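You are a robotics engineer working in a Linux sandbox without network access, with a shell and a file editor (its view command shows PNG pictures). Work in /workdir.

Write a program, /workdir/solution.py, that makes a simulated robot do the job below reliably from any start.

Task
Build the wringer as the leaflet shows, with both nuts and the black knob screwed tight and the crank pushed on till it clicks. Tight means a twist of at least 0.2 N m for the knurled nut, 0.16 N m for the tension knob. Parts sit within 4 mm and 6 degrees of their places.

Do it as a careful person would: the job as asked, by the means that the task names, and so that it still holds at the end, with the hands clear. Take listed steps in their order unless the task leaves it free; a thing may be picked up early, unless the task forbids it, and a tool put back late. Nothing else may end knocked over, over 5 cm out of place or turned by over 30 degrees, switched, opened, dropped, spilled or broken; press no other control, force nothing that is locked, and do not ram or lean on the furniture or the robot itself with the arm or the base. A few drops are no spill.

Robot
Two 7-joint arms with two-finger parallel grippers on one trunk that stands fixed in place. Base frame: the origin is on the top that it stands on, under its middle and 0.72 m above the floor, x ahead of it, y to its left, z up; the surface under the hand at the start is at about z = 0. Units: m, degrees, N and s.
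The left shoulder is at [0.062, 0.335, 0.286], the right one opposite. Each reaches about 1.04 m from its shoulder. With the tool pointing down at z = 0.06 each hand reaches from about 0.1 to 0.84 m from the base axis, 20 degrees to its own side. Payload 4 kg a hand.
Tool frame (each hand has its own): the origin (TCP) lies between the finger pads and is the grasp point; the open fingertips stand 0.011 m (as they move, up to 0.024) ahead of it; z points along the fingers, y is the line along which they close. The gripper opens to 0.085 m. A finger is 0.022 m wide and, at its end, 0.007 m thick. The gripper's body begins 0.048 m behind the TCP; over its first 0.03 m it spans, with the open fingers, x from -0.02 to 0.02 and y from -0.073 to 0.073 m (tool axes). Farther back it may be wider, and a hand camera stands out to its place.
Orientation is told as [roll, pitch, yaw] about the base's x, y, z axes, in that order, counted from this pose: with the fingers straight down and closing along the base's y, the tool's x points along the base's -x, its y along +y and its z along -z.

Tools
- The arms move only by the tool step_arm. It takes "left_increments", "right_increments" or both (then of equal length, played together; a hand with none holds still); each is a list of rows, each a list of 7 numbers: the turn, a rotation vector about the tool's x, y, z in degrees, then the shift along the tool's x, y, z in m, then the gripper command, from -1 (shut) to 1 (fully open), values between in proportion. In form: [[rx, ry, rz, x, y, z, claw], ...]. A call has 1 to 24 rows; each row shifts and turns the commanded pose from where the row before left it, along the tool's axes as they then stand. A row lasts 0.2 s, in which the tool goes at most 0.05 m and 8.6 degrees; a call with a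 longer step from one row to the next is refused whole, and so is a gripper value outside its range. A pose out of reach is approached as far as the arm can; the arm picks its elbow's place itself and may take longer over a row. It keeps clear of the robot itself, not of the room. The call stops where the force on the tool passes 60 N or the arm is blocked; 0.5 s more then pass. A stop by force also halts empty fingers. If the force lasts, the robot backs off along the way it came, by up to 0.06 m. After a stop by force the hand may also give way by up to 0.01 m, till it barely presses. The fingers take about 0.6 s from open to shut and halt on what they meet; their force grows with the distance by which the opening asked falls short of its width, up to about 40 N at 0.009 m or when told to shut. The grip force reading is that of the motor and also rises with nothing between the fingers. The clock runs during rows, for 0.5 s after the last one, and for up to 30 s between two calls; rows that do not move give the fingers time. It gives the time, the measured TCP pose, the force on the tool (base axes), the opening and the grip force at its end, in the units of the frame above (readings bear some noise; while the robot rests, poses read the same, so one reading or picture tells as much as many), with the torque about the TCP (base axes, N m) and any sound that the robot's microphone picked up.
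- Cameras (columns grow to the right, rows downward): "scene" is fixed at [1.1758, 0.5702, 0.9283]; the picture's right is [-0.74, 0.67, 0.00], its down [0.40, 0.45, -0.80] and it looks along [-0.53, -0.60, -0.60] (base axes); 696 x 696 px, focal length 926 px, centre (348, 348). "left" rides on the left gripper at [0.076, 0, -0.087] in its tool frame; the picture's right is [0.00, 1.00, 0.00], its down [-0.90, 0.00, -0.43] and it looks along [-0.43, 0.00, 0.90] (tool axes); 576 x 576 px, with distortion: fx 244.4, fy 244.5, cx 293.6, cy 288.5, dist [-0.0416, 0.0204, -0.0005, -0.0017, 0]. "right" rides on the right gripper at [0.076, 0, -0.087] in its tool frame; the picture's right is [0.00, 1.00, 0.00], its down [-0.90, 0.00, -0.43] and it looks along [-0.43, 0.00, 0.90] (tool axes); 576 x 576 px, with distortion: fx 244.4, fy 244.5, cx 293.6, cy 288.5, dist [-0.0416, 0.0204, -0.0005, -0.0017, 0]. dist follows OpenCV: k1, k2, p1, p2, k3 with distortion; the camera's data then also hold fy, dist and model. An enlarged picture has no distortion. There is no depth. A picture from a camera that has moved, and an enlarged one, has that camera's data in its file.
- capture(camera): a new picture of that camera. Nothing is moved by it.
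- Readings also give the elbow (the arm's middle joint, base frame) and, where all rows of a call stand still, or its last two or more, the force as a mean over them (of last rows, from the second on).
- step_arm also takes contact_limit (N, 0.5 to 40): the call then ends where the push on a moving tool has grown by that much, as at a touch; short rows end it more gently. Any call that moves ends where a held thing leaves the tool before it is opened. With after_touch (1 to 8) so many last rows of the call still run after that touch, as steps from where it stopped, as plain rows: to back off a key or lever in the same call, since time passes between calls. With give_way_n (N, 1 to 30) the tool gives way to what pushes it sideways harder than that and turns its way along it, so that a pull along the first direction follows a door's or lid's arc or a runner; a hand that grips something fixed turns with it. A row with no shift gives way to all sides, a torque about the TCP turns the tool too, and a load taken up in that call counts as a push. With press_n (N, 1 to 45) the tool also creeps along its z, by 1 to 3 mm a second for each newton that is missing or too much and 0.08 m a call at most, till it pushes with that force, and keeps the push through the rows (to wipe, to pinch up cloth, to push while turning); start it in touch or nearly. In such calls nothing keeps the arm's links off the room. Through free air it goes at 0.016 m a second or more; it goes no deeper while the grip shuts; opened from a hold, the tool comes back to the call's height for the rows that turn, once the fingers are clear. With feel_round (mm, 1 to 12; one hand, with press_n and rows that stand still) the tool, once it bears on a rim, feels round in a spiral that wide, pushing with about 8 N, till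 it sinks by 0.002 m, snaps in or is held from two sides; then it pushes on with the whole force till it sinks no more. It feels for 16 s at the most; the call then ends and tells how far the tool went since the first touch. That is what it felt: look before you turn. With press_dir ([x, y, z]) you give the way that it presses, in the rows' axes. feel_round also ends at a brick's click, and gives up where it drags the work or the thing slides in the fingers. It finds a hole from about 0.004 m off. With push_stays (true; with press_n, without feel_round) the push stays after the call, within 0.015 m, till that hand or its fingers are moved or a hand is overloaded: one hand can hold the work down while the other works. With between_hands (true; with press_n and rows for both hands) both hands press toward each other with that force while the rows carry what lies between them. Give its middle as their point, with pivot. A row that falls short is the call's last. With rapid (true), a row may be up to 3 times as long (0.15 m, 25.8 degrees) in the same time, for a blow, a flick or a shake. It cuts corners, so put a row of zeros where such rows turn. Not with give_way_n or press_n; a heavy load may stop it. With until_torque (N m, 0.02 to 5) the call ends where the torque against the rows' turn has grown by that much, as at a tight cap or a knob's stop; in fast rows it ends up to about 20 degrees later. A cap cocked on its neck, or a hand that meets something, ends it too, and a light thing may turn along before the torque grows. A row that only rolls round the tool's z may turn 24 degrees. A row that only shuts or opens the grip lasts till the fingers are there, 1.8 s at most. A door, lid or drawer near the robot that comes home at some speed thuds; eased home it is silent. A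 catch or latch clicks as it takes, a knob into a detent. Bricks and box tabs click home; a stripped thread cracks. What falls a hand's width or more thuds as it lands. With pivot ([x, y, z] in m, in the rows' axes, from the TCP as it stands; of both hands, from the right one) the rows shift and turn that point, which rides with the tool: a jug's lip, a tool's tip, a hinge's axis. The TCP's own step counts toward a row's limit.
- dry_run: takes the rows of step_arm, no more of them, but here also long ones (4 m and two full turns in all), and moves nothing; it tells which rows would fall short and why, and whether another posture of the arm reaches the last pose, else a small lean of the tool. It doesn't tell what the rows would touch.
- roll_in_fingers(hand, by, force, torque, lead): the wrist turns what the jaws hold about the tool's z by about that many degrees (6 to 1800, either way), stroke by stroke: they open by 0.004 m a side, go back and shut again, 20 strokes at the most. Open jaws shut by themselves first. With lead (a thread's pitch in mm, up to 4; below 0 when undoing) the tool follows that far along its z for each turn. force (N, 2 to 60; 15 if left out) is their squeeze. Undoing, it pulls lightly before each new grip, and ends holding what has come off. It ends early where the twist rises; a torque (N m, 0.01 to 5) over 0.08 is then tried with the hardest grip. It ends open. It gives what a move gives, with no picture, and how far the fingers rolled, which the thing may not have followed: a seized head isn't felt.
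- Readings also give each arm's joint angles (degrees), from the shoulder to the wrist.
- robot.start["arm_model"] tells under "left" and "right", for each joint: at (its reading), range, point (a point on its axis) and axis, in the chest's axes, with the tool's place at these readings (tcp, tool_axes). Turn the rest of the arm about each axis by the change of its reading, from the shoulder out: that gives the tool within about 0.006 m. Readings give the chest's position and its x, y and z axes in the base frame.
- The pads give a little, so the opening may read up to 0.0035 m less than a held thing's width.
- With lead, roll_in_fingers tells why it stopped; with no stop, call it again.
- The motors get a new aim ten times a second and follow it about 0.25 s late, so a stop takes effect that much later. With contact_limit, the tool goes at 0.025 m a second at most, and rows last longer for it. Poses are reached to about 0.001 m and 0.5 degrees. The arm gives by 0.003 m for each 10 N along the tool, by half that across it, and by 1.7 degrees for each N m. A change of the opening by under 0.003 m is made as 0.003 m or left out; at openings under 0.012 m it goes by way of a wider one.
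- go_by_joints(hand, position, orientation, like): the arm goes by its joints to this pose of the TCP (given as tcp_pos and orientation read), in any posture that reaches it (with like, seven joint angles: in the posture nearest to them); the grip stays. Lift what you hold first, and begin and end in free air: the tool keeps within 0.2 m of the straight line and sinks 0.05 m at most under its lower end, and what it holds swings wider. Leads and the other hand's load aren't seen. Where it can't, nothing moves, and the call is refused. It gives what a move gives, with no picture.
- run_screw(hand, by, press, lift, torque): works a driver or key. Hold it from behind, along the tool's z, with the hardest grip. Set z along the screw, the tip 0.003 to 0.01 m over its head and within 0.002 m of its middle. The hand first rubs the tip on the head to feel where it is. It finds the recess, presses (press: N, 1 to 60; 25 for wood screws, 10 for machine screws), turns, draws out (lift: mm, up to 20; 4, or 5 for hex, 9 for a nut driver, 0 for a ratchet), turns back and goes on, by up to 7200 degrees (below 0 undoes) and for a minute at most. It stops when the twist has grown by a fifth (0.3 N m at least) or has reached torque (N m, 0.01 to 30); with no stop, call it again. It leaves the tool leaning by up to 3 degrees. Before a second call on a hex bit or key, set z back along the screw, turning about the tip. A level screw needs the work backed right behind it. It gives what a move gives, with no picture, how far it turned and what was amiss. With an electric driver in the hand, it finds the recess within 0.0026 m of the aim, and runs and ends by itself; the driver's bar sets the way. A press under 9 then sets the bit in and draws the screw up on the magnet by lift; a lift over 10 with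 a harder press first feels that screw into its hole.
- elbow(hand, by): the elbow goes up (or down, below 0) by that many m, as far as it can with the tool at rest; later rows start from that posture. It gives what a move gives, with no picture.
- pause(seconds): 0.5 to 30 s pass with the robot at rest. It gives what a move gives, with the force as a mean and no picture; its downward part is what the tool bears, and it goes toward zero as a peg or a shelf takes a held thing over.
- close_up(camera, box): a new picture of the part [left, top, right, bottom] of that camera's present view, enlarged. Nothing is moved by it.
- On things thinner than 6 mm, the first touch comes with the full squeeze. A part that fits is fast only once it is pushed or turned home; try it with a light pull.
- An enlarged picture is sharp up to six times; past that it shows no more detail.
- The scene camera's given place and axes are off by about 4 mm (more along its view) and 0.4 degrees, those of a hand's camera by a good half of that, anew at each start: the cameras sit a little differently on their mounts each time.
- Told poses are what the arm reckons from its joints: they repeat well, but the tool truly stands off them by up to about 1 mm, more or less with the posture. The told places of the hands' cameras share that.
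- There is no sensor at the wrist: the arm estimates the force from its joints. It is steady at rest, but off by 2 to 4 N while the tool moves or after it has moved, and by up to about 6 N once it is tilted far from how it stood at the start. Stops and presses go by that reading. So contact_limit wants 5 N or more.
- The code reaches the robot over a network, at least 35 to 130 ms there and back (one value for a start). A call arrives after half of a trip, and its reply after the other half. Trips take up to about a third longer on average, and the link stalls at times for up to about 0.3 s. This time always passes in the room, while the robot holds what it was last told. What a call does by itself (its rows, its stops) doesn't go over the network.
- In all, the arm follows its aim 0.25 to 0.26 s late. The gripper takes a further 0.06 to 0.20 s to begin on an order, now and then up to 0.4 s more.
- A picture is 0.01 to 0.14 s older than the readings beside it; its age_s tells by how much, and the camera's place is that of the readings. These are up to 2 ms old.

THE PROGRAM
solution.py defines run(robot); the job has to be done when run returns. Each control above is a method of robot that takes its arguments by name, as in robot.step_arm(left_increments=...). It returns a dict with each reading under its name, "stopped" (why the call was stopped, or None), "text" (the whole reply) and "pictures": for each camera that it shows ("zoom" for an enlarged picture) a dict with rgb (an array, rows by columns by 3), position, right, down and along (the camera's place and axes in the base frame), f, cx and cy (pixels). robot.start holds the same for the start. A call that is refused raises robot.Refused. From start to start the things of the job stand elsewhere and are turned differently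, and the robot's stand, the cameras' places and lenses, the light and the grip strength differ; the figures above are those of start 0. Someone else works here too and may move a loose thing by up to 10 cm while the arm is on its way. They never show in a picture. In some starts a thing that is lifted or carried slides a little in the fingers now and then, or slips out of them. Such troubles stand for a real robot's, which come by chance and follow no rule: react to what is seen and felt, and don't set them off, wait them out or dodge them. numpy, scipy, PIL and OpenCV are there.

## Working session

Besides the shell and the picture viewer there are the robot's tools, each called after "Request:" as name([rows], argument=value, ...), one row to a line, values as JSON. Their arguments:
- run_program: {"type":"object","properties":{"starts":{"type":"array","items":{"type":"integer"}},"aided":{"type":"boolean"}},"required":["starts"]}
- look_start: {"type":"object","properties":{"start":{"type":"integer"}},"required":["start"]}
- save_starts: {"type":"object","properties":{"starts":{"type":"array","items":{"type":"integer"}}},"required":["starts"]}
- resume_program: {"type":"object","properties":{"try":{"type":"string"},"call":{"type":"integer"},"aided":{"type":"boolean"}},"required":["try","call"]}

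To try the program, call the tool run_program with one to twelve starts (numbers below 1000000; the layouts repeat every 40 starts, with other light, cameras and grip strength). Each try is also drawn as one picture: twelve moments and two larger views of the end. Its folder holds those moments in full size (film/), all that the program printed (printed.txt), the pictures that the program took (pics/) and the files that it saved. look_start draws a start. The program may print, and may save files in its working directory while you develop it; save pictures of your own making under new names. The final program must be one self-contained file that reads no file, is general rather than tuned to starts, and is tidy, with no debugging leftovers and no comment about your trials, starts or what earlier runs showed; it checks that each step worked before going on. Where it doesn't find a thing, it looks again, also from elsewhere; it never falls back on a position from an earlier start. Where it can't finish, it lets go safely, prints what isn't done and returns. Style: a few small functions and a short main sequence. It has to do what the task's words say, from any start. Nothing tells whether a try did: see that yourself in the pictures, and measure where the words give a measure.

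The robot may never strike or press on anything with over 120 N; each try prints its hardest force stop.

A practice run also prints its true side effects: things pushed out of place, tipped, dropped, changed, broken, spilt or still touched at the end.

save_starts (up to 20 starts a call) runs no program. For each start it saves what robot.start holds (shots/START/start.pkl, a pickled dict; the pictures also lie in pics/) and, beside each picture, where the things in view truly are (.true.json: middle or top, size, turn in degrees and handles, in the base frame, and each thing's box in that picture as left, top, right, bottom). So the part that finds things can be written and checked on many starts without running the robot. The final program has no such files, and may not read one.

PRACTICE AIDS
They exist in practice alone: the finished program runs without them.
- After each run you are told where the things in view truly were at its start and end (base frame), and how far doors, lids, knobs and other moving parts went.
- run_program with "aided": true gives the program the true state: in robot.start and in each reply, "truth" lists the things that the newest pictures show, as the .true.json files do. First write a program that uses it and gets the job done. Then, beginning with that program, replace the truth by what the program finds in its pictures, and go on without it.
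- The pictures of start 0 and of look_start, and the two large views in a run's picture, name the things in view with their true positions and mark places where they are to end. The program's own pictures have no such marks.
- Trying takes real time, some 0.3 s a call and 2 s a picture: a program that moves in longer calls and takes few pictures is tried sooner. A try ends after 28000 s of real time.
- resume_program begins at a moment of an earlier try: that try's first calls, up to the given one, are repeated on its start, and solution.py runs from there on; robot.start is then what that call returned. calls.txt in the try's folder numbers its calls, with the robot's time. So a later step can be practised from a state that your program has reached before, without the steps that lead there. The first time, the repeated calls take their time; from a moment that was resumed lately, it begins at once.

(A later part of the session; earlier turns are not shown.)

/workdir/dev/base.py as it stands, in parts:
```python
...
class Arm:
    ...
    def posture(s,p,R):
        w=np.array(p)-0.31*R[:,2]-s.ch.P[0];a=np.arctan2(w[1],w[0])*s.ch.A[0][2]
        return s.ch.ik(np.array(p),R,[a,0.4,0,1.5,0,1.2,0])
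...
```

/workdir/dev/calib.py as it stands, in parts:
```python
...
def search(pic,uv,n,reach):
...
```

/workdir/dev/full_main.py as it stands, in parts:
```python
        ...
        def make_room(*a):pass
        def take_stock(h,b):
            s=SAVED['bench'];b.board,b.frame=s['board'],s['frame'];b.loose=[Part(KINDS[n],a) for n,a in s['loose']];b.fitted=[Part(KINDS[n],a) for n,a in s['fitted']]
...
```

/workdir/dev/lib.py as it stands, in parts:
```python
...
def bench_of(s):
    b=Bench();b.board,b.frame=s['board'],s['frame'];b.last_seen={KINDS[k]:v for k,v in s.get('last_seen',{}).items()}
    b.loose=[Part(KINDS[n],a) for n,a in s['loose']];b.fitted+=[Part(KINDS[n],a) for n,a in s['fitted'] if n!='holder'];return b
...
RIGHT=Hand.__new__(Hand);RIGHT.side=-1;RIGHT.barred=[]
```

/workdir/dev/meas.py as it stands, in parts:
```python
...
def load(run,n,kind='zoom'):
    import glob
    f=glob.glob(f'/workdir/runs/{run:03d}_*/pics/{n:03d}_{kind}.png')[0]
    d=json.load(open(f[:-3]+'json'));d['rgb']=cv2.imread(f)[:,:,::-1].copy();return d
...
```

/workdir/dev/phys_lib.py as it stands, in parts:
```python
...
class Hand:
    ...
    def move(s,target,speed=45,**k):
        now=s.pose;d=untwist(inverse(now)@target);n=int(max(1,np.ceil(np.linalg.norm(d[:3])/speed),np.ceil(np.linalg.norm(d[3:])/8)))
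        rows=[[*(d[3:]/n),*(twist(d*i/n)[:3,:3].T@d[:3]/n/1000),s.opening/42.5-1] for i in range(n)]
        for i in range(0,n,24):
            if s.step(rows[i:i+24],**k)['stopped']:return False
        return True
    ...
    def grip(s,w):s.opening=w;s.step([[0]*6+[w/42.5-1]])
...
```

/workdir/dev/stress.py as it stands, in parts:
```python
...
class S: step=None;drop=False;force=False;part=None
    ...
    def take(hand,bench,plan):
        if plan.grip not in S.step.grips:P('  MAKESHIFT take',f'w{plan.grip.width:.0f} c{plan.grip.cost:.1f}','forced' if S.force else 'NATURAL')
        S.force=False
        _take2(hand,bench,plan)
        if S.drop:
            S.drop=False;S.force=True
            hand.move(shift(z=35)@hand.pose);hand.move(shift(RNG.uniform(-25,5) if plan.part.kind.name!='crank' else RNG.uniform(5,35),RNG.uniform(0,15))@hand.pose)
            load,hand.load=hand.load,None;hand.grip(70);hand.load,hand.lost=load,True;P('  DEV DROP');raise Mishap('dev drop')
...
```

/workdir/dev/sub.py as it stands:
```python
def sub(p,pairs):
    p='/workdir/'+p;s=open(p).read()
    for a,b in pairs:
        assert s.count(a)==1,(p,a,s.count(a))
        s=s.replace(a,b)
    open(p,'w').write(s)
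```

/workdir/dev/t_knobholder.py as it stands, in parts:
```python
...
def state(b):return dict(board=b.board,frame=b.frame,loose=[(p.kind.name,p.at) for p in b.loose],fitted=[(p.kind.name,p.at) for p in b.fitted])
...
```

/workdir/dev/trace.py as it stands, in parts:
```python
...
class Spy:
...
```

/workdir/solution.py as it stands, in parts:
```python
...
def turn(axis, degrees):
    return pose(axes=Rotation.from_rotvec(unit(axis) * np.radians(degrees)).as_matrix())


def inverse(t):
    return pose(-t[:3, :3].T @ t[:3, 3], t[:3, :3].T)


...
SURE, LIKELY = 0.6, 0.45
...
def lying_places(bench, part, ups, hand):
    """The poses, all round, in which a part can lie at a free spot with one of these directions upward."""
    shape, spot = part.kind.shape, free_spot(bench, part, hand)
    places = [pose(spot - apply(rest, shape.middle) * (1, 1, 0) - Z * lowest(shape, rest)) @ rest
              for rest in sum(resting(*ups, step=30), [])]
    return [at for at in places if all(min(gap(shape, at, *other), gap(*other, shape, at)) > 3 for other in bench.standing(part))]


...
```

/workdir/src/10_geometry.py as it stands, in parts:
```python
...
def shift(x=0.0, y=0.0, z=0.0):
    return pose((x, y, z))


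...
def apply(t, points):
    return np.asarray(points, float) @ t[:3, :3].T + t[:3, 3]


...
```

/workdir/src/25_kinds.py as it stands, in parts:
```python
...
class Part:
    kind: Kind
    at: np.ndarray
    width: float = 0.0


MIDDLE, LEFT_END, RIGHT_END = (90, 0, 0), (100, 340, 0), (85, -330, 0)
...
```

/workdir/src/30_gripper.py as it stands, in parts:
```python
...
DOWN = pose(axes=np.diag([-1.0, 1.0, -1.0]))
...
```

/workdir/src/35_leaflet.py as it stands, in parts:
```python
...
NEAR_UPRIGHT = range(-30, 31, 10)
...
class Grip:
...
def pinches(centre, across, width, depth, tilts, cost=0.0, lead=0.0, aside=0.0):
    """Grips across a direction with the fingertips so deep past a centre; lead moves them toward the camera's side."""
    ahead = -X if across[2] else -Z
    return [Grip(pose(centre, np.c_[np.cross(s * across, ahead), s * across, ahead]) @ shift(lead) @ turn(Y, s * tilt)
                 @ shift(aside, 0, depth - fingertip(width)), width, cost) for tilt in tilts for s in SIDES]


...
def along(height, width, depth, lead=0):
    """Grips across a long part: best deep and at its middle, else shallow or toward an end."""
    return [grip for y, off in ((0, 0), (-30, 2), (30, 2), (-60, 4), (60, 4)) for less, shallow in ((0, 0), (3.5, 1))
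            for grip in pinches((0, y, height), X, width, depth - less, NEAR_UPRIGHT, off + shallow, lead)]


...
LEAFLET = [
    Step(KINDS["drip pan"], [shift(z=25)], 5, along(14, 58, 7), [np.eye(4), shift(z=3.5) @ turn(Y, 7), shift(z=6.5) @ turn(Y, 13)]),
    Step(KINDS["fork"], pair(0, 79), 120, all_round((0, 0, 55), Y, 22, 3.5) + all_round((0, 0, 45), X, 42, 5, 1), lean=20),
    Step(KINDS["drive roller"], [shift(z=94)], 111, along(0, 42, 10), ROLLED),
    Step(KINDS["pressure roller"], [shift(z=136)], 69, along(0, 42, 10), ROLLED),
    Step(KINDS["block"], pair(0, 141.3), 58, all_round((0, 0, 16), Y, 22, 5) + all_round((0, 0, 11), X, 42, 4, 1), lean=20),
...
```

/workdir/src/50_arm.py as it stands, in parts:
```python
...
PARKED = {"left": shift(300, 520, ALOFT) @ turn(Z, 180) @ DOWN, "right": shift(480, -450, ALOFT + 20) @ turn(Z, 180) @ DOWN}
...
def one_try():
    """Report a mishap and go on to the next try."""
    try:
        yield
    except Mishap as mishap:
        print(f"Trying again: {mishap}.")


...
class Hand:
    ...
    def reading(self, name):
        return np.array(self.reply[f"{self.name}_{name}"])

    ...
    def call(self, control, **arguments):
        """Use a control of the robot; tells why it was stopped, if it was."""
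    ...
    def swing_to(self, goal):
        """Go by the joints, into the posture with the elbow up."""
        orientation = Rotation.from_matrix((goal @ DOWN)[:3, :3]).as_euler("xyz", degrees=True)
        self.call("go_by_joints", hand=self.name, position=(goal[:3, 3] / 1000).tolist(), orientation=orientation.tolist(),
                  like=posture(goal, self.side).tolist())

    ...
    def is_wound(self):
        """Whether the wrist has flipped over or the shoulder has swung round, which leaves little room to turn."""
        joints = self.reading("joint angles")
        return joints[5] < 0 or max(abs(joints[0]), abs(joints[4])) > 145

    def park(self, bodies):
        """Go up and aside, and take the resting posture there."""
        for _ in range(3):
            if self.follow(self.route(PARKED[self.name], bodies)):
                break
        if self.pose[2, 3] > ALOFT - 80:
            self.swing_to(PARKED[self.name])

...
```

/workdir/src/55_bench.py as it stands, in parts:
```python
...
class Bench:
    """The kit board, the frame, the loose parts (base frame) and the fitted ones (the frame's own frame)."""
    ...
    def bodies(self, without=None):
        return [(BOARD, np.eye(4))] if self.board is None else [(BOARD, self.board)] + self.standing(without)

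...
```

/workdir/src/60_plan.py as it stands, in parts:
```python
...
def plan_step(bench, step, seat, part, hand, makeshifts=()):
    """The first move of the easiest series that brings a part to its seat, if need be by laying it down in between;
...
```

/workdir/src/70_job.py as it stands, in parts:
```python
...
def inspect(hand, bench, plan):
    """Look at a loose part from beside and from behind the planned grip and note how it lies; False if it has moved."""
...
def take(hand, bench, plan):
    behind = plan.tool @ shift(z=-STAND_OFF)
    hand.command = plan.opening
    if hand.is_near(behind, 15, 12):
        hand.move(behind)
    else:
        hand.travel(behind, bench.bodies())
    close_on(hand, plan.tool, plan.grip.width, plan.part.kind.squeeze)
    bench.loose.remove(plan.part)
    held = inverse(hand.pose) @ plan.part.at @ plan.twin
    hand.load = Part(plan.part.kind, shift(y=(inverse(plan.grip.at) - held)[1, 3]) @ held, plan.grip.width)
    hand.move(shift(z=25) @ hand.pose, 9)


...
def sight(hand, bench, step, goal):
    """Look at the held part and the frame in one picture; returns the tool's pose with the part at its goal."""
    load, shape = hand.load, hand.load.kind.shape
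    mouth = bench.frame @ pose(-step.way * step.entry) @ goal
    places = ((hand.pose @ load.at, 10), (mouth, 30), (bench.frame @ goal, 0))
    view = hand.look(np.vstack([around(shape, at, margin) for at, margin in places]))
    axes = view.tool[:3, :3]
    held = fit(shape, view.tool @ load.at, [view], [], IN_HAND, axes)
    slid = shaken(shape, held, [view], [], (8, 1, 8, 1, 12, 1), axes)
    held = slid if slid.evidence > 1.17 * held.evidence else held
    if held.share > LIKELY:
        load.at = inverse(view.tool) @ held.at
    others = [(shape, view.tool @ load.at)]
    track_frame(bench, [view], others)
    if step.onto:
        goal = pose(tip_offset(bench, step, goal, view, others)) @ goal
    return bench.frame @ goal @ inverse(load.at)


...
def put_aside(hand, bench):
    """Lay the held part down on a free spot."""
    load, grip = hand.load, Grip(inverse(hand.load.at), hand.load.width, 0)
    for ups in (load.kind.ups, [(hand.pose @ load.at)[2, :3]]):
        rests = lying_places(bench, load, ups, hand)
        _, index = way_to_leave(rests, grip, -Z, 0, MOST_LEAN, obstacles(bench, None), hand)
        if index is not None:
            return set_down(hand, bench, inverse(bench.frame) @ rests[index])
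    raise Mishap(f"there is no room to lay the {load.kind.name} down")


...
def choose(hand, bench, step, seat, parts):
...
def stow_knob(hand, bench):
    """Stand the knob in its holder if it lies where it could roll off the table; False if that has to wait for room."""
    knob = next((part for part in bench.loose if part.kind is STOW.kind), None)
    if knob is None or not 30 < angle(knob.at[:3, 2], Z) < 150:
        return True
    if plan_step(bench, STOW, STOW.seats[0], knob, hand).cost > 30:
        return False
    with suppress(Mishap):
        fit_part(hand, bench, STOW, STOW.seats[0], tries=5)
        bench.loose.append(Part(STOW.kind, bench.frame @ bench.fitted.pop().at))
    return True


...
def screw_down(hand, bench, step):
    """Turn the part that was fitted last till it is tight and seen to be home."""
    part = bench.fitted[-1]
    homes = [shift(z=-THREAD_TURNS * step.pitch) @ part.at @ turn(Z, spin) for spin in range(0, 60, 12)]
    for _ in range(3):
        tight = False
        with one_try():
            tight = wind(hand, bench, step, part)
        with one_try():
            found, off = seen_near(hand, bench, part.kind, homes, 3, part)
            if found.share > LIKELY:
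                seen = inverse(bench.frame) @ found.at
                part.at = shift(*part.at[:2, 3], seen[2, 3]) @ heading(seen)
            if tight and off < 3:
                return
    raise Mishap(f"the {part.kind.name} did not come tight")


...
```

```bash
cd /workdir && cat dev/build.sh dev/full_main.py; cat > dev/swing_main.py <<'E'

def run(robot):
    robot=Spy(robot)
    left, right, bench = Hand(robot, "left"), Hand(robot, "right"), Bench()
    make_room(left,right);take_stock(right,bench)
    def go(goal,like):
        o=Rotation.from_matrix((goal @ DOWN)[:3, :3]).as_euler("xyz", degrees=True)
        try:right.call("go_by_joints", hand='right', position=(goal[:3, 3] / 1000).tolist(), orientation=o.tolist(),like=list(map(float,like)));print('ok  ',goal[:3,3],right.reading('joint angles'));return True
        except Mishap as m:print('FAIL',goal[:3,3],like,m);return False
    K=PARKED['right'];N=shift(-110,25)@K
    W=[138,-19,145,70,10,94,10]
    right.park(bench.bodies());print('empty');go(K,W);go(K,posture(K,-1))
    step=LEAFLET[8];plan=choose(right,bench,step,step.seats[0],[p for p in bench.loose if p.kind is step.kind]);inspect(right,bench,plan);take(right,bench,plan)
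    right.park(bench.bodies());print('loaded');go(K,W);go(K,posture(K,-1))
    q=posture(N,-1);print(q)
    for j1 in (138,-160,110):
        print('near',j1);right.move(N);go(N,q+np.array([j1-q[0],0,j1-q[0],0,0,0,0]))
        right.move(K);print('moved',right.reading('joint angles'))
        if go(K,posture(K,-1)):continue
        if go(N,q):continue
        right.move(N);print('moved',right.reading('joint angles'))
        if go(N,q):continue
        right.call('elbow',hand='right',by=0.3);print('elbow',right.reading('joint angles'));go(N,q)
    put_aside(right,bench)
E
dev/build.sh dev/trace.py dev/swing_main.py
```

```text
#!/bin/bash
# build.sh [dev files...] : src + dev layers -> solution.py
cd /workdir; cat src/*.py "$@" > solution.py; python3 -c "import ast;ast.parse(open('solution.py').read())" && wc -l solution.py
def rel(t):return brief(inverse(T.bench.frame)@t)
traced('choose',lambda p,h,b,st,*a:f"{st.kind.name} cost {p.cost:.1f} seats {p.seats} w {p.grip.width} open {p.opening} lean {lean(p.tool):.0f}/{lean(b.frame@p.goal@p.grip.at):.0f} part {brief(p.part.at)} goal {brief(p.goal)}")
_fit=fit
def fit(*a,**k):
    T.fit=r=_fit(*a,**k);return r
_shaken=shaken
def shaken(shape,f,*a,**k):
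    r=_shaken(shape,f,*a,**k)
    if T.tag in('inspect','sight','seen_near'):P(f'    shaken {f.share:.2f}->{r.share:.2f}/{r.amount:.0f}')
    return r
traced('inspect',lambda r,h,b,p:f"{brief(p.part.at)} {versus(p.part.kind,p.part.at)}")
traced('take',lambda r,h,b,p:f"held-vs-plan {brief(h.load.at@p.grip.at)}")
_sight=sight
def sight(h,b,*a):
    T.held0,T.frame0=h.load.at,b.frame;return _sight(h,b,*a)
traced('track_frame',lambda r,b,*a:f"{T.fit.share:.2f}/{T.fit.amount:.0f} {brief(b.frame)}")
traced('tip_offset',lambda r,*a:f"{T.fit.share:.2f}/{T.fit.amount:.0f} {r}")
traced('sight',lambda r,h,b,*a:f"held change (tool axes) {apply(h.load.at,h.load.kind.shape.middle)-apply(T.held0,h.load.kind.shape.middle)} {untwist(h.load.at@inverse(T.held0))[3:]} seated {brief(r)} {versus(h.load.kind,h.pose@h.load.at)}")
traced('slide_in',lambda r,h,seated,*a:f"SHORT {r:.1f} off {(h.pose-seated)[:3,3]}")
traced('seen_near',lambda r,h,b,k,seats,*a:f"{k.name} {r[0].share:.2f}/{r[0].amount:.0f} OFF {r[1]:.1f} vs seat {brief(inverse(b.frame@seats[0])@r[0].at)} {versus(k,r[0].at)}")
for n in('put_aside','look_for','screw_down','push_crank','is_seated','deliver','take_stock','stow_knob'):traced(n)
_fit_part=fit_part
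def fit_part(hand,bench,step,seat,**k):
    n='stow' if step is STOW else len(bench.fitted)-1;P(f'== STEP {n} {step.kind.name} call {T.calls} wall {time.time()-T.t0:.0f} cpu {time.process_time():.0f}')
    pickle.dump(dict(bench=state(bench),calls=T.calls,hands={k:{a:b for a,b in vars(h).items() if a not in('robot','reply')} for k,h in T.hands.items()}),open(f'state{n}.pkl','wb'))
    _fit_part(hand,bench,step,seat,**k)
_hand=Hand.__init__
def hand_init(self,robot,name):
    T.hands=T.hands or {};T.hands[name]=self
    if RESUME:vars(self).update(SAVED['hands'][name]);self.robot,self.reply=robot,robot.start
    else:_hand(self,robot,name)
Hand.__init__=hand_init
RESUME=None
_run=run
def run(robot):
    global SAVED,make_room,take_stock,assemble
    if RESUME:
        SAVED=pickle.load(open(f'/workdir/runs/{RESUME[0]}/state{RESUME[1]}.pkl','rb'));T.calls=SAVED['calls'];_assemble=assemble
        def make_room(*a):pass
        def take_stock(h,b):
            s=SAVED['bench'];b.board,b.frame=s['board'],s['frame'];b.loose=[Part(KINDS[n],a) for n,a in s['loose']];b.fitted=[Part(KINDS[n],a) for n,a in s['fitted']]
        def assemble(l,r,b,todo):
            del todo[:RESUME[1]];del todo[RESUME[2]:];_assemble(l,r,b,todo)
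    _run(Spy(robot));P(f'END wall {time.time()-T.t0:.0f} cpu {time.process_time():.0f}')
1743 solution.py
```

Request:
run_program(starts=[33015], aided=true)

```text
start 33015: the program crashed; ended at 119 s after 52 calls; force stops 0; side effects: none; picture: runs/028_start33015/film.png
truly, at the start (base frame, m): drip pan middle [0.316, 0.062, 0.02], turned -7.0 degrees; drive roller middle [0.541, -0.321, 0.03], turned 180.0 degrees; pressure roller middle [0.614, -0.33, 0.03], turned 180.0 degrees; bearing fork middle [0.353, -0.136, 0.039], turned 32.0 degrees; pressure block middle [0.517, -0.072, 0.032], turned 76.0 degrees; rubber buffer middle [0.637, -0.143, 0.017], turned 149.0 degrees; bearing fork middle [0.519, -0.125, 0.039], turned -51.0 degrees; pressure block middle [0.423, -0.126, 0.032], turned -11.0 degrees; rubber buffer middle [0.593, -0.131, 0.017], turned 126.0 degrees; pressure bar middle [0.485, -0.545, 0.021], turned 180.0 degrees; bridge plate middle [0.485, -0.715, 0.024], turned 180.0 degrees; feed board middle [0.485, -0.623, 0.021], turned 180.0 degrees; knurled nut middle [0.486, 0.024, 0.017], turned -116.0 degrees; knurled nut middle [0.55, 0.113, 0.01], turned 164.0 degrees; tension knob middle [0.553, -0.005, 0.036], turned 90.0 degrees; crank middle [0.361, -0.044, 0.049], turned -180.0 degrees
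truly, at the end (base frame, m): drip pan middle [0.316, 0.062, 0.02], turned -7.0 degrees; drive roller middle [0.541, -0.321, 0.03], turned 180.0 degrees; pressure roller middle [0.614, -0.33, 0.03], turned 180.0 degrees; bearing fork middle [0.353, -0.136, 0.039], turned 32.0 degrees; pressure block middle [0.517, -0.072, 0.032], turned 76.0 degrees; rubber buffer middle [0.637, -0.143, 0.017], turned 149.0 degrees; bearing fork middle [0.519, -0.125, 0.039], turned -51.0 degrees; pressure block middle [0.423, -0.126, 0.032], turned -11.0 degrees; rubber buffer middle [0.593, -0.131, 0.017], turned 126.0 degrees; pressure bar middle [0.485, -0.545, 0.021], turned 180.0 degrees; bridge plate middle [0.485, -0.715, 0.024], turned 180.0 degrees; feed board middle [0.485, -0.623, 0.021], turned 180.0 degrees; knurled nut middle [0.486, 0.025, 0.017], turned -119.0 degrees; knurled nut middle [0.55, 0.113, 0.01], turned 164.0 degrees; tension knob middle [0.553, -0.005, 0.036], turned 90.0 degrees; crank middle [0.361, -0.044, 0.049], turned -180.0 degrees
empty
ok   [ 480. -450.  400.] [133.2 -19.9 137.1  70.4  13.4  94.5   6.9]
ok   [ 480. -450.  400.] [-15.2  17.    1.1  69.   -0.1  94.   16.5]
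Traceback (most recent call last):
  File "solution.py", line 1732, in run
    step=LEAFLET[8];plan=choose(right,bench,step,step.seats[0],[p for p in bench.loose if p.kind is step.kind]);inspect(right,bench,plan);take(right,bench,plan)
                                                                                                                                          ~~~~^^^^^^^^^^^^^^^^^^
  File "solution.py", line 1331, in take
    hand.move(shift(z=25) @ hand.pose, 9)
    ~~~~~~~~~^^^^^^^^^^^^^^^^^^^^^^^^^^^^
  File "solution.py", line 875, in move
    return self.follow(between(self.pose, goal, pace), **options)
           ~~~~~~~~~~~^^^^^^^^^^^^^^^^^^^^^^^^^^^^^^^^^^^^^^^^^^^
  File "solution.py", line 871, in follow
    return not any(self.call("step_arm", **{f"{self.name}_increments": rows[first:first + MOST_ROWS]}, **options)
               ~~~^^^^^^^^^^^^^^^^^^^^^^^^^^^^^^^^^^^^^^^^^^^^^^^^^^^^^^^^^^^^^^^^^^^^^^^^^^^^^^^^^^^^^^^^^^^^^^^
  File "solution.py", line 871, in <genexpr>
    return not any(self.call("step_arm", **{f"{self.name}_increments": rows[first:first + MOST_ROWS]}, **options)
                   ~~~~~~~~~^^^^^^^^^^^^^^^^^^^^^^^^^^^^^^^^^^^^^^^^^^^^^^^^^^^^^^^^^^^^^^^^^^^^^^^^^^^^^^^^^^^^^
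  File "solution.py", line 863, in call
    raise Mishap(f"the {self.load.kind.name} slipped out")
<run_path>.Mishap: the nut slipped out
```

```bash
cd /workdir && python3 - <<'E'
s=open('dev/swing_main.py').read()
a=s.index('    step=LEAFLET[8]');b=s.index('\n',a)
s=s[:a]+"    step=LEAFLET[8]\n    for _ in range(4):\n      with one_try():\n        right.load=None;right.command=60\n        plan=choose(right,bench,step,step.seats[0],[p for p in bench.loose if p.kind is step.kind]);inspect(right,bench,plan);take(right,bench,plan);break"+s[b:]
open('dev/swing_main.py','w').write(s)
E
dev/build.sh dev/trace.py dev/swing_main.py
```

```text
1747 solution.py
```

Request:
run_program(starts=[33015], aided=true)

```text
start 33015: the program ran to its end; ended at 171 s after 80 calls; force stops 0; side effects: none; picture: runs/029_start33015/film.png
truly, at the start (base frame, m): drip pan middle [0.316, 0.062, 0.02], turned -7.0 degrees; drive roller middle [0.541, -0.321, 0.03], turned 180.0 degrees; pressure roller middle [0.614, -0.33, 0.03], turned 180.0 degrees; bearing fork middle [0.353, -0.136, 0.039], turned 32.0 degrees; pressure block middle [0.517, -0.072, 0.032], turned 76.0 degrees; rubber buffer middle [0.637, -0.143, 0.017], turned 149.0 degrees; bearing fork middle [0.519, -0.125, 0.039], turned -51.0 degrees; pressure block middle [0.423, -0.126, 0.032], turned -11.0 degrees; rubber buffer middle [0.593, -0.131, 0.017], turned 126.0 degrees; pressure bar middle [0.485, -0.545, 0.021], turned 180.0 degrees; bridge plate middle [0.485, -0.715, 0.024], turned 180.0 degrees; feed board middle [0.485, -0.623, 0.021], turned 180.0 degrees; knurled nut middle [0.486, 0.024, 0.017], turned -116.0 degrees; knurled nut middle [0.55, 0.113, 0.01],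 turned 164.0 degrees; tension knob middle [0.553, -0.005, 0.036], turned 90.0 degrees; crank middle [0.361, -0.044, 0.049], turned -180.0 degrees
truly, at the end (base frame, m): drip pan middle [0.316, 0.062, 0.02], turned -7.0 degrees; drive roller middle [0.541, -0.321, 0.03], turned 180.0 degrees; pressure roller middle [0.614, -0.33, 0.03], turned 180.0 degrees; bearing fork middle [0.353, -0.136, 0.039], turned 32.0 degrees; pressure block middle [0.517, -0.072, 0.032], turned 76.0 degrees; rubber buffer middle [0.637, -0.143, 0.017], turned 149.0 degrees; bearing fork middle [0.519, -0.125, 0.039], turned -51.0 degrees; pressure block middle [0.423, -0.126, 0.032], turned -11.0 degrees; rubber buffer middle [0.593, -0.131, 0.017], turned 126.0 degrees; pressure bar middle [0.485, -0.545, 0.021], turned 180.0 degrees; bridge plate middle [0.485, -0.715, 0.024], turned 180.0 degrees; feed board middle [0.485, -0.623, 0.021], turned 180.0 degrees; knurled nut middle [0.475, 0.004, 0.017], turned -107.0 degrees; knurled nut middle [0.55, 0.113, 0.01], turned 164.0 degrees; tension knob middle [0.553, -0.005, 0.036], turned 90.0 degrees; crank middle [0.361, -0.044, 0.049], turned -180.0 degrees
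empty
ok   [ 480. -450.  400.] [132.9 -20.  136.9  70.5  13.3  94.3   6.9]
ok   [ 480. -450.  400.] [-15.6  17.    0.6  69.1   0.   93.9  15.9]
loaded
FAIL [ 480. -450.  400.] [138, -19, 145, 70, 10, 94, 10] the robot refused (it found no way there; nothing moved)
ok   [ 480. -450.  400.] [-15.9  17.2   0.4  68.8  -0.2  94.2  16.1]
[-17.    1.3   0.   88.1  -0.   90.5  17. ]
near 138
ok   [ 370. -425.  400.] [ 88.9   0.5 109.5  89.6  -0.5  90.6  20.6]
moved [123.  -25.2 115.5  71.1  22.9  96.8  -2.3]
FAIL [ 480. -450.  400.] [-15.9  17.    0.   69.1  -0.   93.9  15.9] the robot refused (it found no way there; nothing moved)
FAIL [ 370. -425.  400.] [-17.    1.3   0.   88.1  -0.   90.5  17. ] the robot refused (it found no way there; nothing moved)
moved [ 80.    1.4 101.9  89.7  -1.6  90.7  21.7]
ok   [ 370. -425.  400.] [73.4 -0.9 91.4 89.5  1.1 90.8 18. ]
near -160
FAIL [ 370. -425.  400.] [-160.     1.3 -143.    88.1    0.    90.5   17. ] the robot refused (it found no way there; nothing moved)
moved [ 25.5  26.4  71.8  70.6 -25.4  99.7  39.9]
ok   [ 480. -450.  400.] [-16.1  17.    0.1  69.   -0.1  94.   16.2]
near 110
ok   [ 370. -425.  400.] [ 91.1   0.4 111.8  89.5  -0.5  90.6  20.7]
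moved [124.  -25.6 116.2  70.4  23.   97.2  -2.4]
FAIL [ 480. -450.  400.] [-15.9  17.    0.   69.1  -0.   93.9  15.9] the robot refused (it found no way there; nothing moved)
FAIL [ 370. -425.  400.] [-17.    1.3   0.   88.1  -0.   90.5  17. ] the robot refused (it found no way there; nothing moved)
moved [ 85.9   2.3 109.1  90.   -2.3  90.5  22.9]
ok   [ 370. -425.  400.] [-7.5  1.3  9.8 88.1  0.  90.7 17.3]
```

```bash
cd /workdir && python3 - <<'E'
s=open('dev/swing_main.py').read()
a=s.index("    right.park(bench.bodies());print('loaded')")
s=s[:a]+'''    right.park(bench.bodies());q=posture(N,-1)
    for off,elbow,(j1,via) in itertools.product((-70,-90),(0,1),((138,(0,120,0)),(160,(20,220,-60)),(-140,(0,-120,0)))):
        print('== off',off,'elbow',elbow,'j1',j1)
        M=shift(-110,25)@K;right.move(M);go(M,posture(M,-1))
        for t in (.5,1):go(M,q+t*np.array([j1-q[0],0,j1-q[0],0,0,0,0]))
        right.move(shift(*via)@K);print('wound',right.reading('joint angles'))
        G=shift(off)@K;right.move(G);print('moved',right.reading('joint angles'))
        if elbow:right.call('elbow',hand='right',by=0.3);print('elbow',right.reading('joint angles'))
        go(G,posture(G,-1))
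    put_aside(right,bench)
'''
s=s.replace(";print('empty');go(K,W);go(K,posture(K,-1))","").replace("print('ok  ',goal[:3,3],","print('ok  ',").replace("print('FAIL',goal[:3,3],like,m)","print('FAIL')")
s=s.replace("def run(robot):","def run(robot):\n    np.set_printoptions(precision=0);print=P")
open('dev/swing_main.py','w').write(s)
E
dev/build.sh dev/trace.py dev/swing_main.py
```

```text
1747 solution.py
```

Request:
run_program(starts=[33015], aided=true)

```text
start 33015: the program crashed; ended at 333 s after 147 calls; force stops 0; side effects: wringer nut0 is still touched; picture: runs/030_start33015/film.png
truly, at the start (base frame, m): drip pan middle [0.316, 0.062, 0.02], turned -7.0 degrees; drive roller middle [0.541, -0.321, 0.03], turned 180.0 degrees; pressure roller middle [0.614, -0.33, 0.03], turned 180.0 degrees; bearing fork middle [0.353, -0.136, 0.039], turned 32.0 degrees; pressure block middle [0.517, -0.072, 0.032], turned 76.0 degrees; rubber buffer middle [0.637, -0.143, 0.017], turned 149.0 degrees; bearing fork middle [0.519, -0.125, 0.039], turned -51.0 degrees; pressure block middle [0.423, -0.126, 0.032], turned -11.0 degrees; rubber buffer middle [0.593, -0.131, 0.017], turned 126.0 degrees; pressure bar middle [0.485, -0.545, 0.021], turned 180.0 degrees; bridge plate middle [0.485, -0.715, 0.024], turned 180.0 degrees; feed board middle [0.485, -0.623, 0.021], turned 180.0 degrees; knurled nut middle [0.486, 0.024, 0.017], turned -116.0 degrees; knurled nut middle [0.55, 0.113, 0.01], turned 164.0 degrees; tension knob middle [0.553, -0.005, 0.036], turned 90.0 degrees; crank middle [0.361, -0.044, 0.049], turned -180.0 degrees
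truly, at the end (base frame, m): drip pan middle [0.316, 0.062, 0.02], turned -7.0 degrees; drive roller middle [0.541, -0.321, 0.03], turned 180.0 degrees; pressure roller middle [0.614, -0.33, 0.03], turned 180.0 degrees; bearing fork middle [0.353, -0.136, 0.039], turned 32.0 degrees; pressure block middle [0.517, -0.072, 0.032], turned 76.0 degrees; rubber buffer middle [0.637, -0.143, 0.017], turned 149.0 degrees; bearing fork middle [0.519, -0.125, 0.039], turned -51.0 degrees; pressure block middle [0.423, -0.126, 0.032], turned -11.0 degrees; rubber buffer middle [0.593, -0.131, 0.017], turned 126.0 degrees; pressure bar middle [0.485, -0.545, 0.021], turned 180.0 degrees; bridge plate middle [0.485, -0.715, 0.024], turned 180.0 degrees; feed board middle [0.485, -0.623, 0.021], turned 180.0 degrees; knurled nut middle [0.476, -0.449, 0.379], turned 36.0 degrees; knurled nut middle [0.55, 0.113, 0.01], turned 164.0 degrees; tension knob middle [0.553, -0.005, 0.036], turned 90.0 degrees; crank middle [0.361, -0.044, 0.049], turned -180.0 degrees
Traceback (most recent call last):
  File "solution.py", line 857, in call
    self.reply = getattr(self.robot, control)(**arguments)
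                 ~~~~~~~~~~~~~~~~~~~~~~~~~~~~^^^^^^^^^^^^^
  File "solution.py", line 1682, in f
    r=getattr(s.r,name)(**k);T.calls+=1
Refused: it found no way there; nothing moved

The above exception was the direct cause of the following exception:

Traceback (most recent call last):
  File "solution.py", line 1747, in run
    put_aside(right,bench)
    ~~~~~~~~~^^^^^^^^^^^^^
  File "solution.py", line 1435, in put_aside
    return set_down(hand, bench, inverse(bench.frame) @ rests[index])
  File "solution.py", line 1425, in set_down
    bench.loose.append(Part(kind, deliver(hand, bench, Step(kind, [goal], 0, []), goal)))
                                  ~~~~~~~^^^^^^^^^^^^^^^^^^^^^^^^^^^^^^^^^^^^^^^^^^^^^^
  File "solution.py", line 1407, in deliver
    hand.travel(back @ bench.frame @ goal @ inverse(hand.load.at), bench.bodies())
    ~~~~~~~~~~~^^^^^^^^^^^^^^^^^^^^^^^^^^^^^^^^^^^^^^^^^^^^^^^^^^^^^^^^^^^^^^^^^^^
  File "solution.py", line 924, in travel
    self.park(bodies)
    ~~~~~~~~~^^^^^^^^
  File "solution.py", line 919, in park
    self.swing_to(PARKED[self.name])
    ~~~~~~~~~~~~~^^^^^^^^^^^^^^^^^^^
  File "solution.py", line 891, in swing_to
    self.call("go_by_joints", hand=self.name, position=(goal[:3, 3] / 1000).tolist(), orientation=orientation.tolist(),
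    ~~~~~~~~~^^^^^^^^^^^^^^^^^^^^^^^^^^^^^^^^^^^^^^^^^^^^^^^^^^^^^^^^^^^^^^^^^^^^^^^^^^^^^^^^^^^^^^^^^^^^^^^^^^^^^^^^^^
  File "solution.py", line 859, in call
    raise Mishap(f"the robot refused ({refusal})") from refusal
<run_path>.Mishap: the robot refused (it found no way there; nothing moved)
```

```bash
cd /workdir && grep -v '^  ' runs/030_start33015/log.txt | tr -d '.' | tr -s ' ' | tr '\n' ' ' | sed 's/==/\n==/g'
```

```text
== off -70 elbow 0 j1 138 ok [-17 2 0 88 -0 90 18] ok [ 7 1 25 89 -0 90 18] ok [ 92 1 114 90 -1 90 21] wound [136 -23 114 74 21 96 -18] moved [104 -14 109 83 13 92 6] FAIL 
== off -70 elbow 0 j1 160 ok [57 -1 74 90 1 90 17] ok [68 -3 83 90 3 90 15] ok [113 -0 133 90 0 90 21] wound [156 -25 126 78 20 86 -29] moved [114 -10 126 83 8 91 13] FAIL 
== off -70 elbow 0 j1 -140 ok [63 -1 80 90 1 90 17] ok [74 -5 87 90 5 91 13] FAIL wound [117 -34 114 60 31 102 9] moved [101 -16 103 83 16 93 3] FAIL 
== off -70 elbow 1 j1 138 ok [65 -1 82 90 2 91 17] ok [65 -1 82 90 2 91 17] ok [73 1 93 89 -1 91 21] wound [133 -25 108 74 24 97 -20] moved [101 -20 98 83 20 94 -1] elbow [113 -11 124 83 9 91 12] FAIL 
== off -70 elbow 1 j1 160 ok [67 -2 83 90 2 90 16] ok [68 -2 84 90 2 90 16] ok [116 -0 137 89 0 90 20] wound [157 -25 128 78 19 86 -28] moved [116 -10 129 83 8 91 14] elbow [116 -10 129 83 8 91 14] FAIL 
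== off -70 elbow 1 j1 -140 ok [66 -2 82 90 2 90 16] ok [73 -5 86 90 5 90 13] FAIL wound [117 -34 114 60 31 102 9] moved [102 -17 104 82 16 93 3] elbow [105 -14 111 82 13 92 6] FAIL 
== off -90 elbow 0 j1 138 ok [64 -1 81 90 1 90 18] ok [64 -1 81 90 1 90 18] ok [72 1 93 89 -1 91 20] wound [134 -25 108 74 24 96 -21] moved [ 92 -16 94 86 16 93 3] FAIL 
== off -90 elbow 0 j1 160 ok [63 -1 80 90 1 91 18] ok [69 -3 85 90 2 91 16] ok [118 -0 138 89 0 91 21] wound [157 -25 128 78 19 86 -28] moved [115 -5 133 86 4 91 18] FAIL 
== off -90 elbow 0 j1 -140 ok [63 -1 80 90 2 91 17] ok [74 -5 86 90 5 91 12] FAIL wound [117 -33 116 60 30 102 10] moved [ 94 -11 104 86 10 92 10] FAIL 
== off -90 elbow 1 j1 138 ok [66 -2 82 90 2 90 17] ok [62 -1 80 90 1 90 17] ok [73 1 93 89 -1 91 20] wound [133 -25 108 74 24 96 -20] moved [ 93 -16 94 86 16 93 2] elbow [ 94 -13 101 86 12 92 7] FAIL 
== off -90 elbow 1 j1 160 ok [13 1 31 89 -0 91 18] ok [64 -2 80 90 2 90 16] ok [114 -0 135 89 0 90 21] wound [156 -25 127 79 20 86 -28] moved [110 -6 126 85 5 91 17] elbow [110 -6 126 85 5 91 16] FAIL 
== off -90 elbow 1 j1 -140 ok [63 -1 81 90 1 90 18] ok [73 -5 86 90 5 91 13] FAIL wound [117 -34 113 60 32 103 8] moved [ 92 -12 100 86 12 92 8] elbow [100 -8 114 86 7 91 14] FAIL 
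```

```bash
cd /workdir && for f in runs/0{19,2[0-7]}_*/log.txt; do awk -v f=$(basename $(dirname $f)) '/^== STEP/{s=$4} /deliver MISHAP/{m=$0} /^  put_aside \(/{print f,s,m}' $f; done | sort | uniq -c; echo; cat runs/02[4-6]_*/printed.txt | sort | uniq -c | sort -rn; cat dev/t_plan.py; cat dev/sub.py; tail -5 /tmp/before.txt | cut -c1-250
```

```text
      1 020_start0 crank   deliver MISHAP: the crank would not go in
      1 020_start0 drive   deliver MISHAP: the robot refused (row 1 steps farther than a row can; nothing moved)
      1 020_start25 drive   deliver MISHAP: the robot refused (row 1 steps farther than a row can; nothing moved)
      1 021_start8 knob   deliver MISHAP: the knob has slid too far in the fingers

     16 Trying again: there is no way to grip the knob.
      4 Trying again: the fork slipped out.
      3 Trying again: the fingers did not close on the part.
      2 Trying again: the nut slipped out.
      2 Trying again: the knob slipped out.
      2 Trying again: the drip pan slipped out.
      2 Trying again: the drip pan is not in its seat.
      2 Trying again: the buffer is no longer where it was.
      2 Trying again: the bridge slipped out.
      2 Trying again: the bar slipped out.
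      1 Trying again: there is no way to grip the nut.
      1 Trying again: the knob is no longer where it was.
      1 Stopped: the knob could not be fitted. Not done: knob, feed board, crank.
exec(open('/workdir/dev/lib.py').read())
def one(d):
    b=bench_of(pickle.load(open(d+'/bench.pkl','rb')));out=d.split('_')[-1]+':';t0=time.time()
    for step in LEAFLET:
        for seat in step.seats:
            for n in range(3):
                t=time.time();p=min((plan_step(b,step,seat,q,RIGHT) for q in b.loose if q.kind is step.kind),key=lambda p:p.cost);t=time.time()-t
                if p.cost==np.inf:out+=f' **{step.kind.name} NONE';q=[q for q in b.loose if q.kind is step.kind][0];b.loose.remove(q);b.fitted.append(Part(step.kind,seat));break
                out+=f" {'' if p.seats else 'RELAY-'}{step.kind.name[:5]} {p.cost:.1f}({lean(p.tool):.0f}/{lean(b.frame@p.goal@p.grip.at):.0f})"+(f'[{t:.0f}s]' if t>2 else '')
                if p.seats:b.loose.remove(p.part);b.fitted.append(Part(step.kind,seat));break
                p.part.at=b.frame@p.goal
    print(out,f'{time.time()-t0:.0f}s',flush=True)
import multiprocessing as mp
mp.Pool(2).map(one,sorted(sum((glob.glob(f'/workdir/runs/{a}') for a in sys.argv[1:]),[])),1)
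def sub(p,pairs):
    p='/workdir/'+p;s=open(p).read()
    for a,b in pairs:
        assert s.count(a)==1,(p,a,s.count(a))
        s=s.replace(a,b)
    open(p,'w').write(s)
start5: drip  2.8(4/0) fork 0.4(5/5) fork 5.2(5/5) drive 1.0(4/0) press 0.9(4/0) block 0.5(5/5) block 0.6(5/5) buffe 0.6(1/0) buffe 0.7(1/0) bar 0.6(3/0) bridg 0.6(1/0) nut 0.6(8/0) nut 1.2(11/10) RELAY-knob 25.5(16/16) knob 12.6(44/45) feed  5.4(10/
start6: drip  1.5(4/0) fork 0.4(5/5) fork 0.6(5/5) drive 0.8(4/0) press 0.8(0/0) block 0.5(5/5) block 1.7(5/5) buffe 0.3(0/0) buffe 0.5(1/0) bar 0.5(2/0) bridg 0.5(1/0) nut 0.2(1/0) nut 2.7(10/15) RELAY-knob 28.9(15/15) knob 12.8(45/45) feed  4.3(10/
start7: drip  0.7(1/7) fork 1.5(5/5) fork 0.5(5/5) drive 0.9(0/0) press 0.8(4/0) block 0.8(5/5) RELAY-block 11.9(0/0) block 0.6(5/5) buffe 0.2(0/0) buffe 2.7(17/15) bar 0.5(2/0) bridg 0.5(1/0) nut 0.2(3/0) nut 1.8(12/10) knob 0.4(5/5) feed  4.5(9/26)
start8: drip  2.0(5/7) fork 0.5(5/5) fork 4.5(15/15) drive 0.9(3/0) press 0.8(4/0) block 1.3(5/5) block 4.1(15/15) buffe 0.6(0/0) buffe 0.6(1/0) bar 0.5(3/0) bridg 1.0(13/0) nut 0.2(2/0) nut 5.0(13/30) RELAY-knob 23.9(2/2) knob 12.4(44/45) feed  6.0(
start9: drip  1.3(11/13) fork 1.6(5/5) fork 1.5(5/5) drive 0.9(4/8) press 1.0(3/8) block 1.3(6/5) block 0.5(5/5) buffe 0.2(0/0) buffe 0.2(1/0) bar 0.6(3/0) bridg 1.6(19/0) nut 0.2(1/0) nut 0.3(6/0) RELAY-knob 24.2(2/0) knob 12.9(45/45) feed  3.6(9/26
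```

```bash
cd /workdir && cat > dev/t_long.py <<'E'
exec(open('/workdir/dev/lib.py').read())
import collections
TODO=[(s,seat) for s in LEAFLET for seat in s.seats]
def one(f):
    n=int(re.search(r'state(\d+)',f)[1]);step,seat=TODO[n];b=bench_of(pickle.load(open(f,'rb'))['bench'])
    q=[q for q in b.loose if q.kind is step.kind]
    if not q:return (step.kind.name,'missing')
    p=plan_step(b,step,seat,q[0],RIGHT)
    return (step.kind.name,'NONE') if p.cost==np.inf else (step.kind.name,int(round(abs(apply(p.grip.at,(0,0,16))[1])/10)*10),p.seats)
import multiprocessing as mp
fs=[f for n in (0,3,4,9,10,14) for f in glob.glob(f'/workdir/runs/02[0-3]_*/state{n}.pkl')]
for k,v in sorted(collections.Counter(mp.Pool(2).map(one,fs)).items(),key=str):print(k,v)
E
time OMP_NUM_THREADS=1 python3 dev/t_long.py
```

```text
('bar', 'NONE') 1
('bar', 20, True) 39
('bridge', 'NONE') 2
('bridge', 20, True) 38
('drip pan', 0, True) 40
('drive roller', 0, True) 40
('feed board', 20, True) 37
('pressure roller', 0, True) 40
real	0m59.418s
user	1m20.040s
sys	0m0.290s
```

```bash
cd /workdir && python3 - <<'E'
exec(open('dev/sub.py').read())
sub('src/35_leaflet.py',[('''    """Grips across a long part: best deep and at its middle, else shallow or toward an end."""
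    return [grip for y, off in ((0, 0), (-30, 2), (30, 2), (-60, 4), (60, 4)) for less, shallow in ((0, 0), (3.5, 1))
            for grip in pinches((0, y, height), X, width, depth - less, NEAR_UPRIGHT, off + shallow, lead)]
''','''    """Grips across a long part: best deep and near its middle, else shallow or as far off as its weight allows."""
    levers = {0: 1, -25: 2, 25: 2, -42: 6, 42: 6, lead: 0}
    return [grip for lever, off in levers.items() for less, shallow in ((0, 0), (3.5, 1))
            for grip in pinches((0, 0, height), X, width, depth - less, NEAR_UPRIGHT, off + shallow, lever)]
''')])
sub('src/50_arm.py',[('''        """Whether the wrist has flipped over or the shoulder has swung round, which leaves little room to turn."""
        joints = self.reading("joint angles")
        return joints[5] < 0 or max(abs(joints[0]), abs(joints[4])) > 145
''','''        """Whether the wrist has flipped over or the shoulder has swung round; that is undone only with an empty hand."""
        joints = self.reading("joint angles")
        return not self.load and (joints[5] < 0 or max(abs(joints[0]), abs(joints[4])) > 145)
'''),('''        """Go up and aside, and take the resting posture there."""''','''        """Go up and aside, and take the resting posture there if the robot finds a way into it."""'''),
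('''            self.swing_to(PARKED[self.name])
''','''            with suppress(Mishap):
                self.swing_to(PARKED[self.name])
''')])
sub('src/25_kinds.py',[('''    at: np.ndarray
    width: float = 0.0
''','''    at: np.ndarray
    width: float = 0.0
    taken_from: np.ndarray = None
''')])
sub('src/70_job.py',[('''    held = inverse(hand.pose) @ plan.part.at @ plan.twin
    hand.load = Part(plan.part.kind, shift(y=(inverse(plan.grip.at) - held)[1, 3]) @ held, plan.grip.width)
''','''    lay = plan.part.at @ plan.twin
    held = inverse(hand.pose) @ lay
    hand.load = Part(plan.part.kind, shift(y=(inverse(plan.grip.at) - held)[1, 3]) @ held, plan.grip.width, lay)
'''),('''    held = slid if slid.evidence > 1.17 * held.evidence else held
''','''    held = slid if slid.share > SURE + 0.05 and slid.evidence > 1.17 * held.evidence else held
'''),('''    """Lay the held part down on a free spot."""
    load, grip = hand.load, Grip(inverse(hand.load.at), hand.load.width, 0)
    for ups in (load.kind.ups, [(hand.pose @ load.at)[2, :3]]):
        rests = lying_places(bench, load, ups, hand)
''','''    """Lay the held part on a free spot, or a long one back where it lay; a little above it if the fingers are in the way."""
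    load, grip = hand.load, Grip(inverse(hand.load.at), hand.load.width, 0)
    choices = [lying_places(bench, load, ups, hand) for ups in (load.kind.ups, [(hand.pose @ load.at)[2, :3], -load.at[2, :3]])]
    choices.insert(0 if load.kind.shape.radius > 90 else 2, [load.taken_from])
    for rise, places in itertools.product((0, 5, 10, 20), choices):
        rests = [shift(z=rise) @ at for at in places]
'''),('''    with suppress(Mishap):
        if hand.load and not hand.lost:
            put_aside(hand, bench)
''','''    for _ in range(3):
        if hand.load and not hand.lost:
            with one_try():
                put_aside(hand, bench)
''')])
E
dev/build.sh && awk 'length>132' solution.py; OMP_NUM_THREADS=1 python3 dev/t_plan.py '016_start*' | sort > /tmp/after.txt; diff <(sed -E 's/\[[0-9]+s\]//g; s/ [0-9]+s$//' /tmp/before.txt | sort) <(sed -E 's/\[[0-9]+s\]//g; s/ [0-9]+s$//' /tmp/after.txt) && echo same
```

```text
1674 solution.py
same
```

```bash
cd /workdir && for s in 31023 32024 34031 33015 36016; do echo "-- $s"; sort runs/027_start$s/printed.txt | uniq -c | sort -rn | cut -c1-150; grep -A8 MAKESHIFT runs/027_start$s/log.txt | grep 'MAKESHIFT\|MISHAP' | tr '\n' ';' | cut -c1-600; echo; done; awk '/== STEP 9/{f=1} /== STEP 10/{f=0} f' runs/027_start33015/log.txt | grep -v '^   look\|^   \[' | grep 'find\|choose\|look_for' | cut -c1-170 | tail -40
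```

```text
-- 31023
      7 Trying again: dev drop.
      1 Trying again: the right arm fell short.
      1 Trying again: the fork is no longer where it was.
      1 Trying again: the fingers did not close on the part.
  MAKESHIFT take w22 c1.5 forced;  take MISHAP: the fingers did not close on the part;  MAKESHIFT take w8 c3.1 forced;  MAKESHIFT take w8 c3.1 forced;  MAKESHIFT take w27 c2.6 forced;  MAKESHIFT take w27 c5.5 forced;  MAKESHIFT take w7 c3.2 forced;  MAKESHIFT take w21 c2.2 forced;

-- 32024
      4 Trying again: dev drop.
  MAKESHIFT take w8 c3.1 forced;  MAKESHIFT take w22 c2.8 forced;  MAKESHIFT take w26 c4.3 forced;  MAKESHIFT take w60 c2.8 forced;  MAKESHIFT take w27 c5.0 forced;  MAKESHIFT take w34 c1.5 forced;  MAKESHIFT take w20 c3.1 forced;

-- 34031
      4 Trying again: dev drop.
      1 Trying again: the nut slipped out.
      1 Trying again: the fingers did not close on the part.
  MAKESHIFT take w42 c2.1 forced;  MAKESHIFT take w42 c3.3 forced;  MAKESHIFT take w26 c4.3 forced;  MAKESHIFT take w27 c2.6 forced;  MAKESHIFT take w7 c3.2 forced;  MAKESHIFT take w61 c4.0 forced;

-- 33015
     12 Trying again: the robot refused (it found no way there; nothing moved).
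      5 Trying again: there is no way to grip the bar.
      4 Trying again: dev drop.
      1 Trying again: the fork slipped out.
      1 Trying again: the block slipped out.
      1 Trying again: the bar slipped out.
      1 Trying again: the bar is not in its seat.
      1 Stopped: the nut could not be fitted. Not done: nut, knob, feed board, crank.
  MAKESHIFT take w22 c2.1 forced;  MAKESHIFT take w42 c2.1 forced;  MAKESHIFT take w8 c3.1 forced;  deliver MISHAP: the block slipped out;  MAKESHIFT take w8 c3.1 forced;  MAKESHIFT take w26 c4.3 forced;  MAKESHIFT take w60 c2.8 forced;

-- 36016
     15 Trying again: no nut is to be seen.
      4 Trying again: the nut is no longer where it was.
      3 Trying again: dev drop.
      1 Stopped: the nut could not be fitted. Not done: nut, knob, feed board, crank.
  MAKESHIFT take w42 c2.1 forced;  MAKESHIFT take w8 c3.1 forced;  MAKESHIFT take w22 c2.8 forced;  MAKESHIFT take w22 c2.8 forced;  MAKESHIFT take w27 c3.5 forced;

  choose (19.4s) bar cost 19.9 seats False w 25.7 open 42.7 lean 0/0 part [ 484.1 -545.9   16.1] [ 0.   0.  89.8] goal [194.4 184.2   9.5] [-0.  -0.  90.1]
  choose (20.6s) bar cost 19.9 seats False w 25.7 open 42.7 lean 0/0 part [ 483.9 -545.3   16. ] [  0.   -0.  -90.1] goal [194.4 184.2   9.5] [  0.    0.  -89.9]
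  choose (1.2s) bar cost 4.8 seats True w 26 open 43 lean 0/0 part [ 593.2 -146.4    8.2] [  0.    0.  -90.3] goal [  0.   0. 179.] [0. 0. 0.]
  choose (1.0s) bar cost 4.4 seats True w 26 open 43 lean 0/0 part [ 593.2 -146.1    7.1] [ 0.  -0.  89.7] goal [  0.   0. 179.] [0. 0. 0.]
  choose MISHAP: there is no way to grip the bar
  find (4.8s) bar none
  find (2.6s) bar none
  find (7.5s) bar 0.51/43 [ 255.6 -617.3    6.8] [ -2.2 -26.  172.4] err[-214.7 -319.7  -87.6] tilt 26.1/39
  look_for (16.7s) 
  choose MISHAP: there is no way to grip the bar
  find (7.8s) bar none
  find (4.7s) bar none
  find (9.4s) bar 0.52/42 [ 255.2 -619.4    7.8] [  0.5 -30.1 172.3] err[-214.8 -321.7  -86.7] tilt 30.1/39
  look_for (23.8s) 
  choose MISHAP: there is no way to grip the bar
  find (5.4s) bar none
  find (5.9s) bar none
  find (5.4s) bar none
  find (0.1s) bar none
  find (3.9s) bar none
  find (4.4s) bar none
  find (4.7s) bar none
  find (2.9s) bar none
  find (0.1s) bar none
  find (4.2s) bar none
  find (7.2s) bar none
  find (5.6s) bar 0.52/46 [ 259.9 -624.1    5.6] [  1.   30.2 173.2] err[-214.1 -325.8  -88.9] tilt 30.2/39
  look_for (57.2s) 
  choose MISHAP: there is no way to grip the bar
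  find (5.9s) bar none
  find (5.3s) bar none
  find (7.2s) bar 0.52/43 [ 258.  -617.4   12.3] [ -4.8 -25.4 172.4] err[-212.3 -320.   -82.1] tilt 25.8/39
  look_for (20.2s) 
  choose MISHAP: there is no way to grip the bar
  find (5.3s) bar none
  find (5.9s) bar none
  find (9.2s) bar 0.72/51 [ 469.5 -296.5   94.9] [39.3 -2.  38.7] err[-1.  -0.5  0. ] tilt 39.3/39
  look_for (22.5s) 
  choose (0.2s) bar cost 3.0 seats True w 26 open 43 lean 19/20 part [ 469.5 -296.5   94.9] [39.3 -2.  38.7] goal [ -0.   0. 179.] [0. 0. 0.]
  choose (0.2s) bar cost 3.1 seats True w 26 open 43 lean 20/20 part [ 469.1 -296.7   94.8] [ -39.4   -6.6 -134.2] goal [ -0.   0. 179.] [0. 0. 0.]
```

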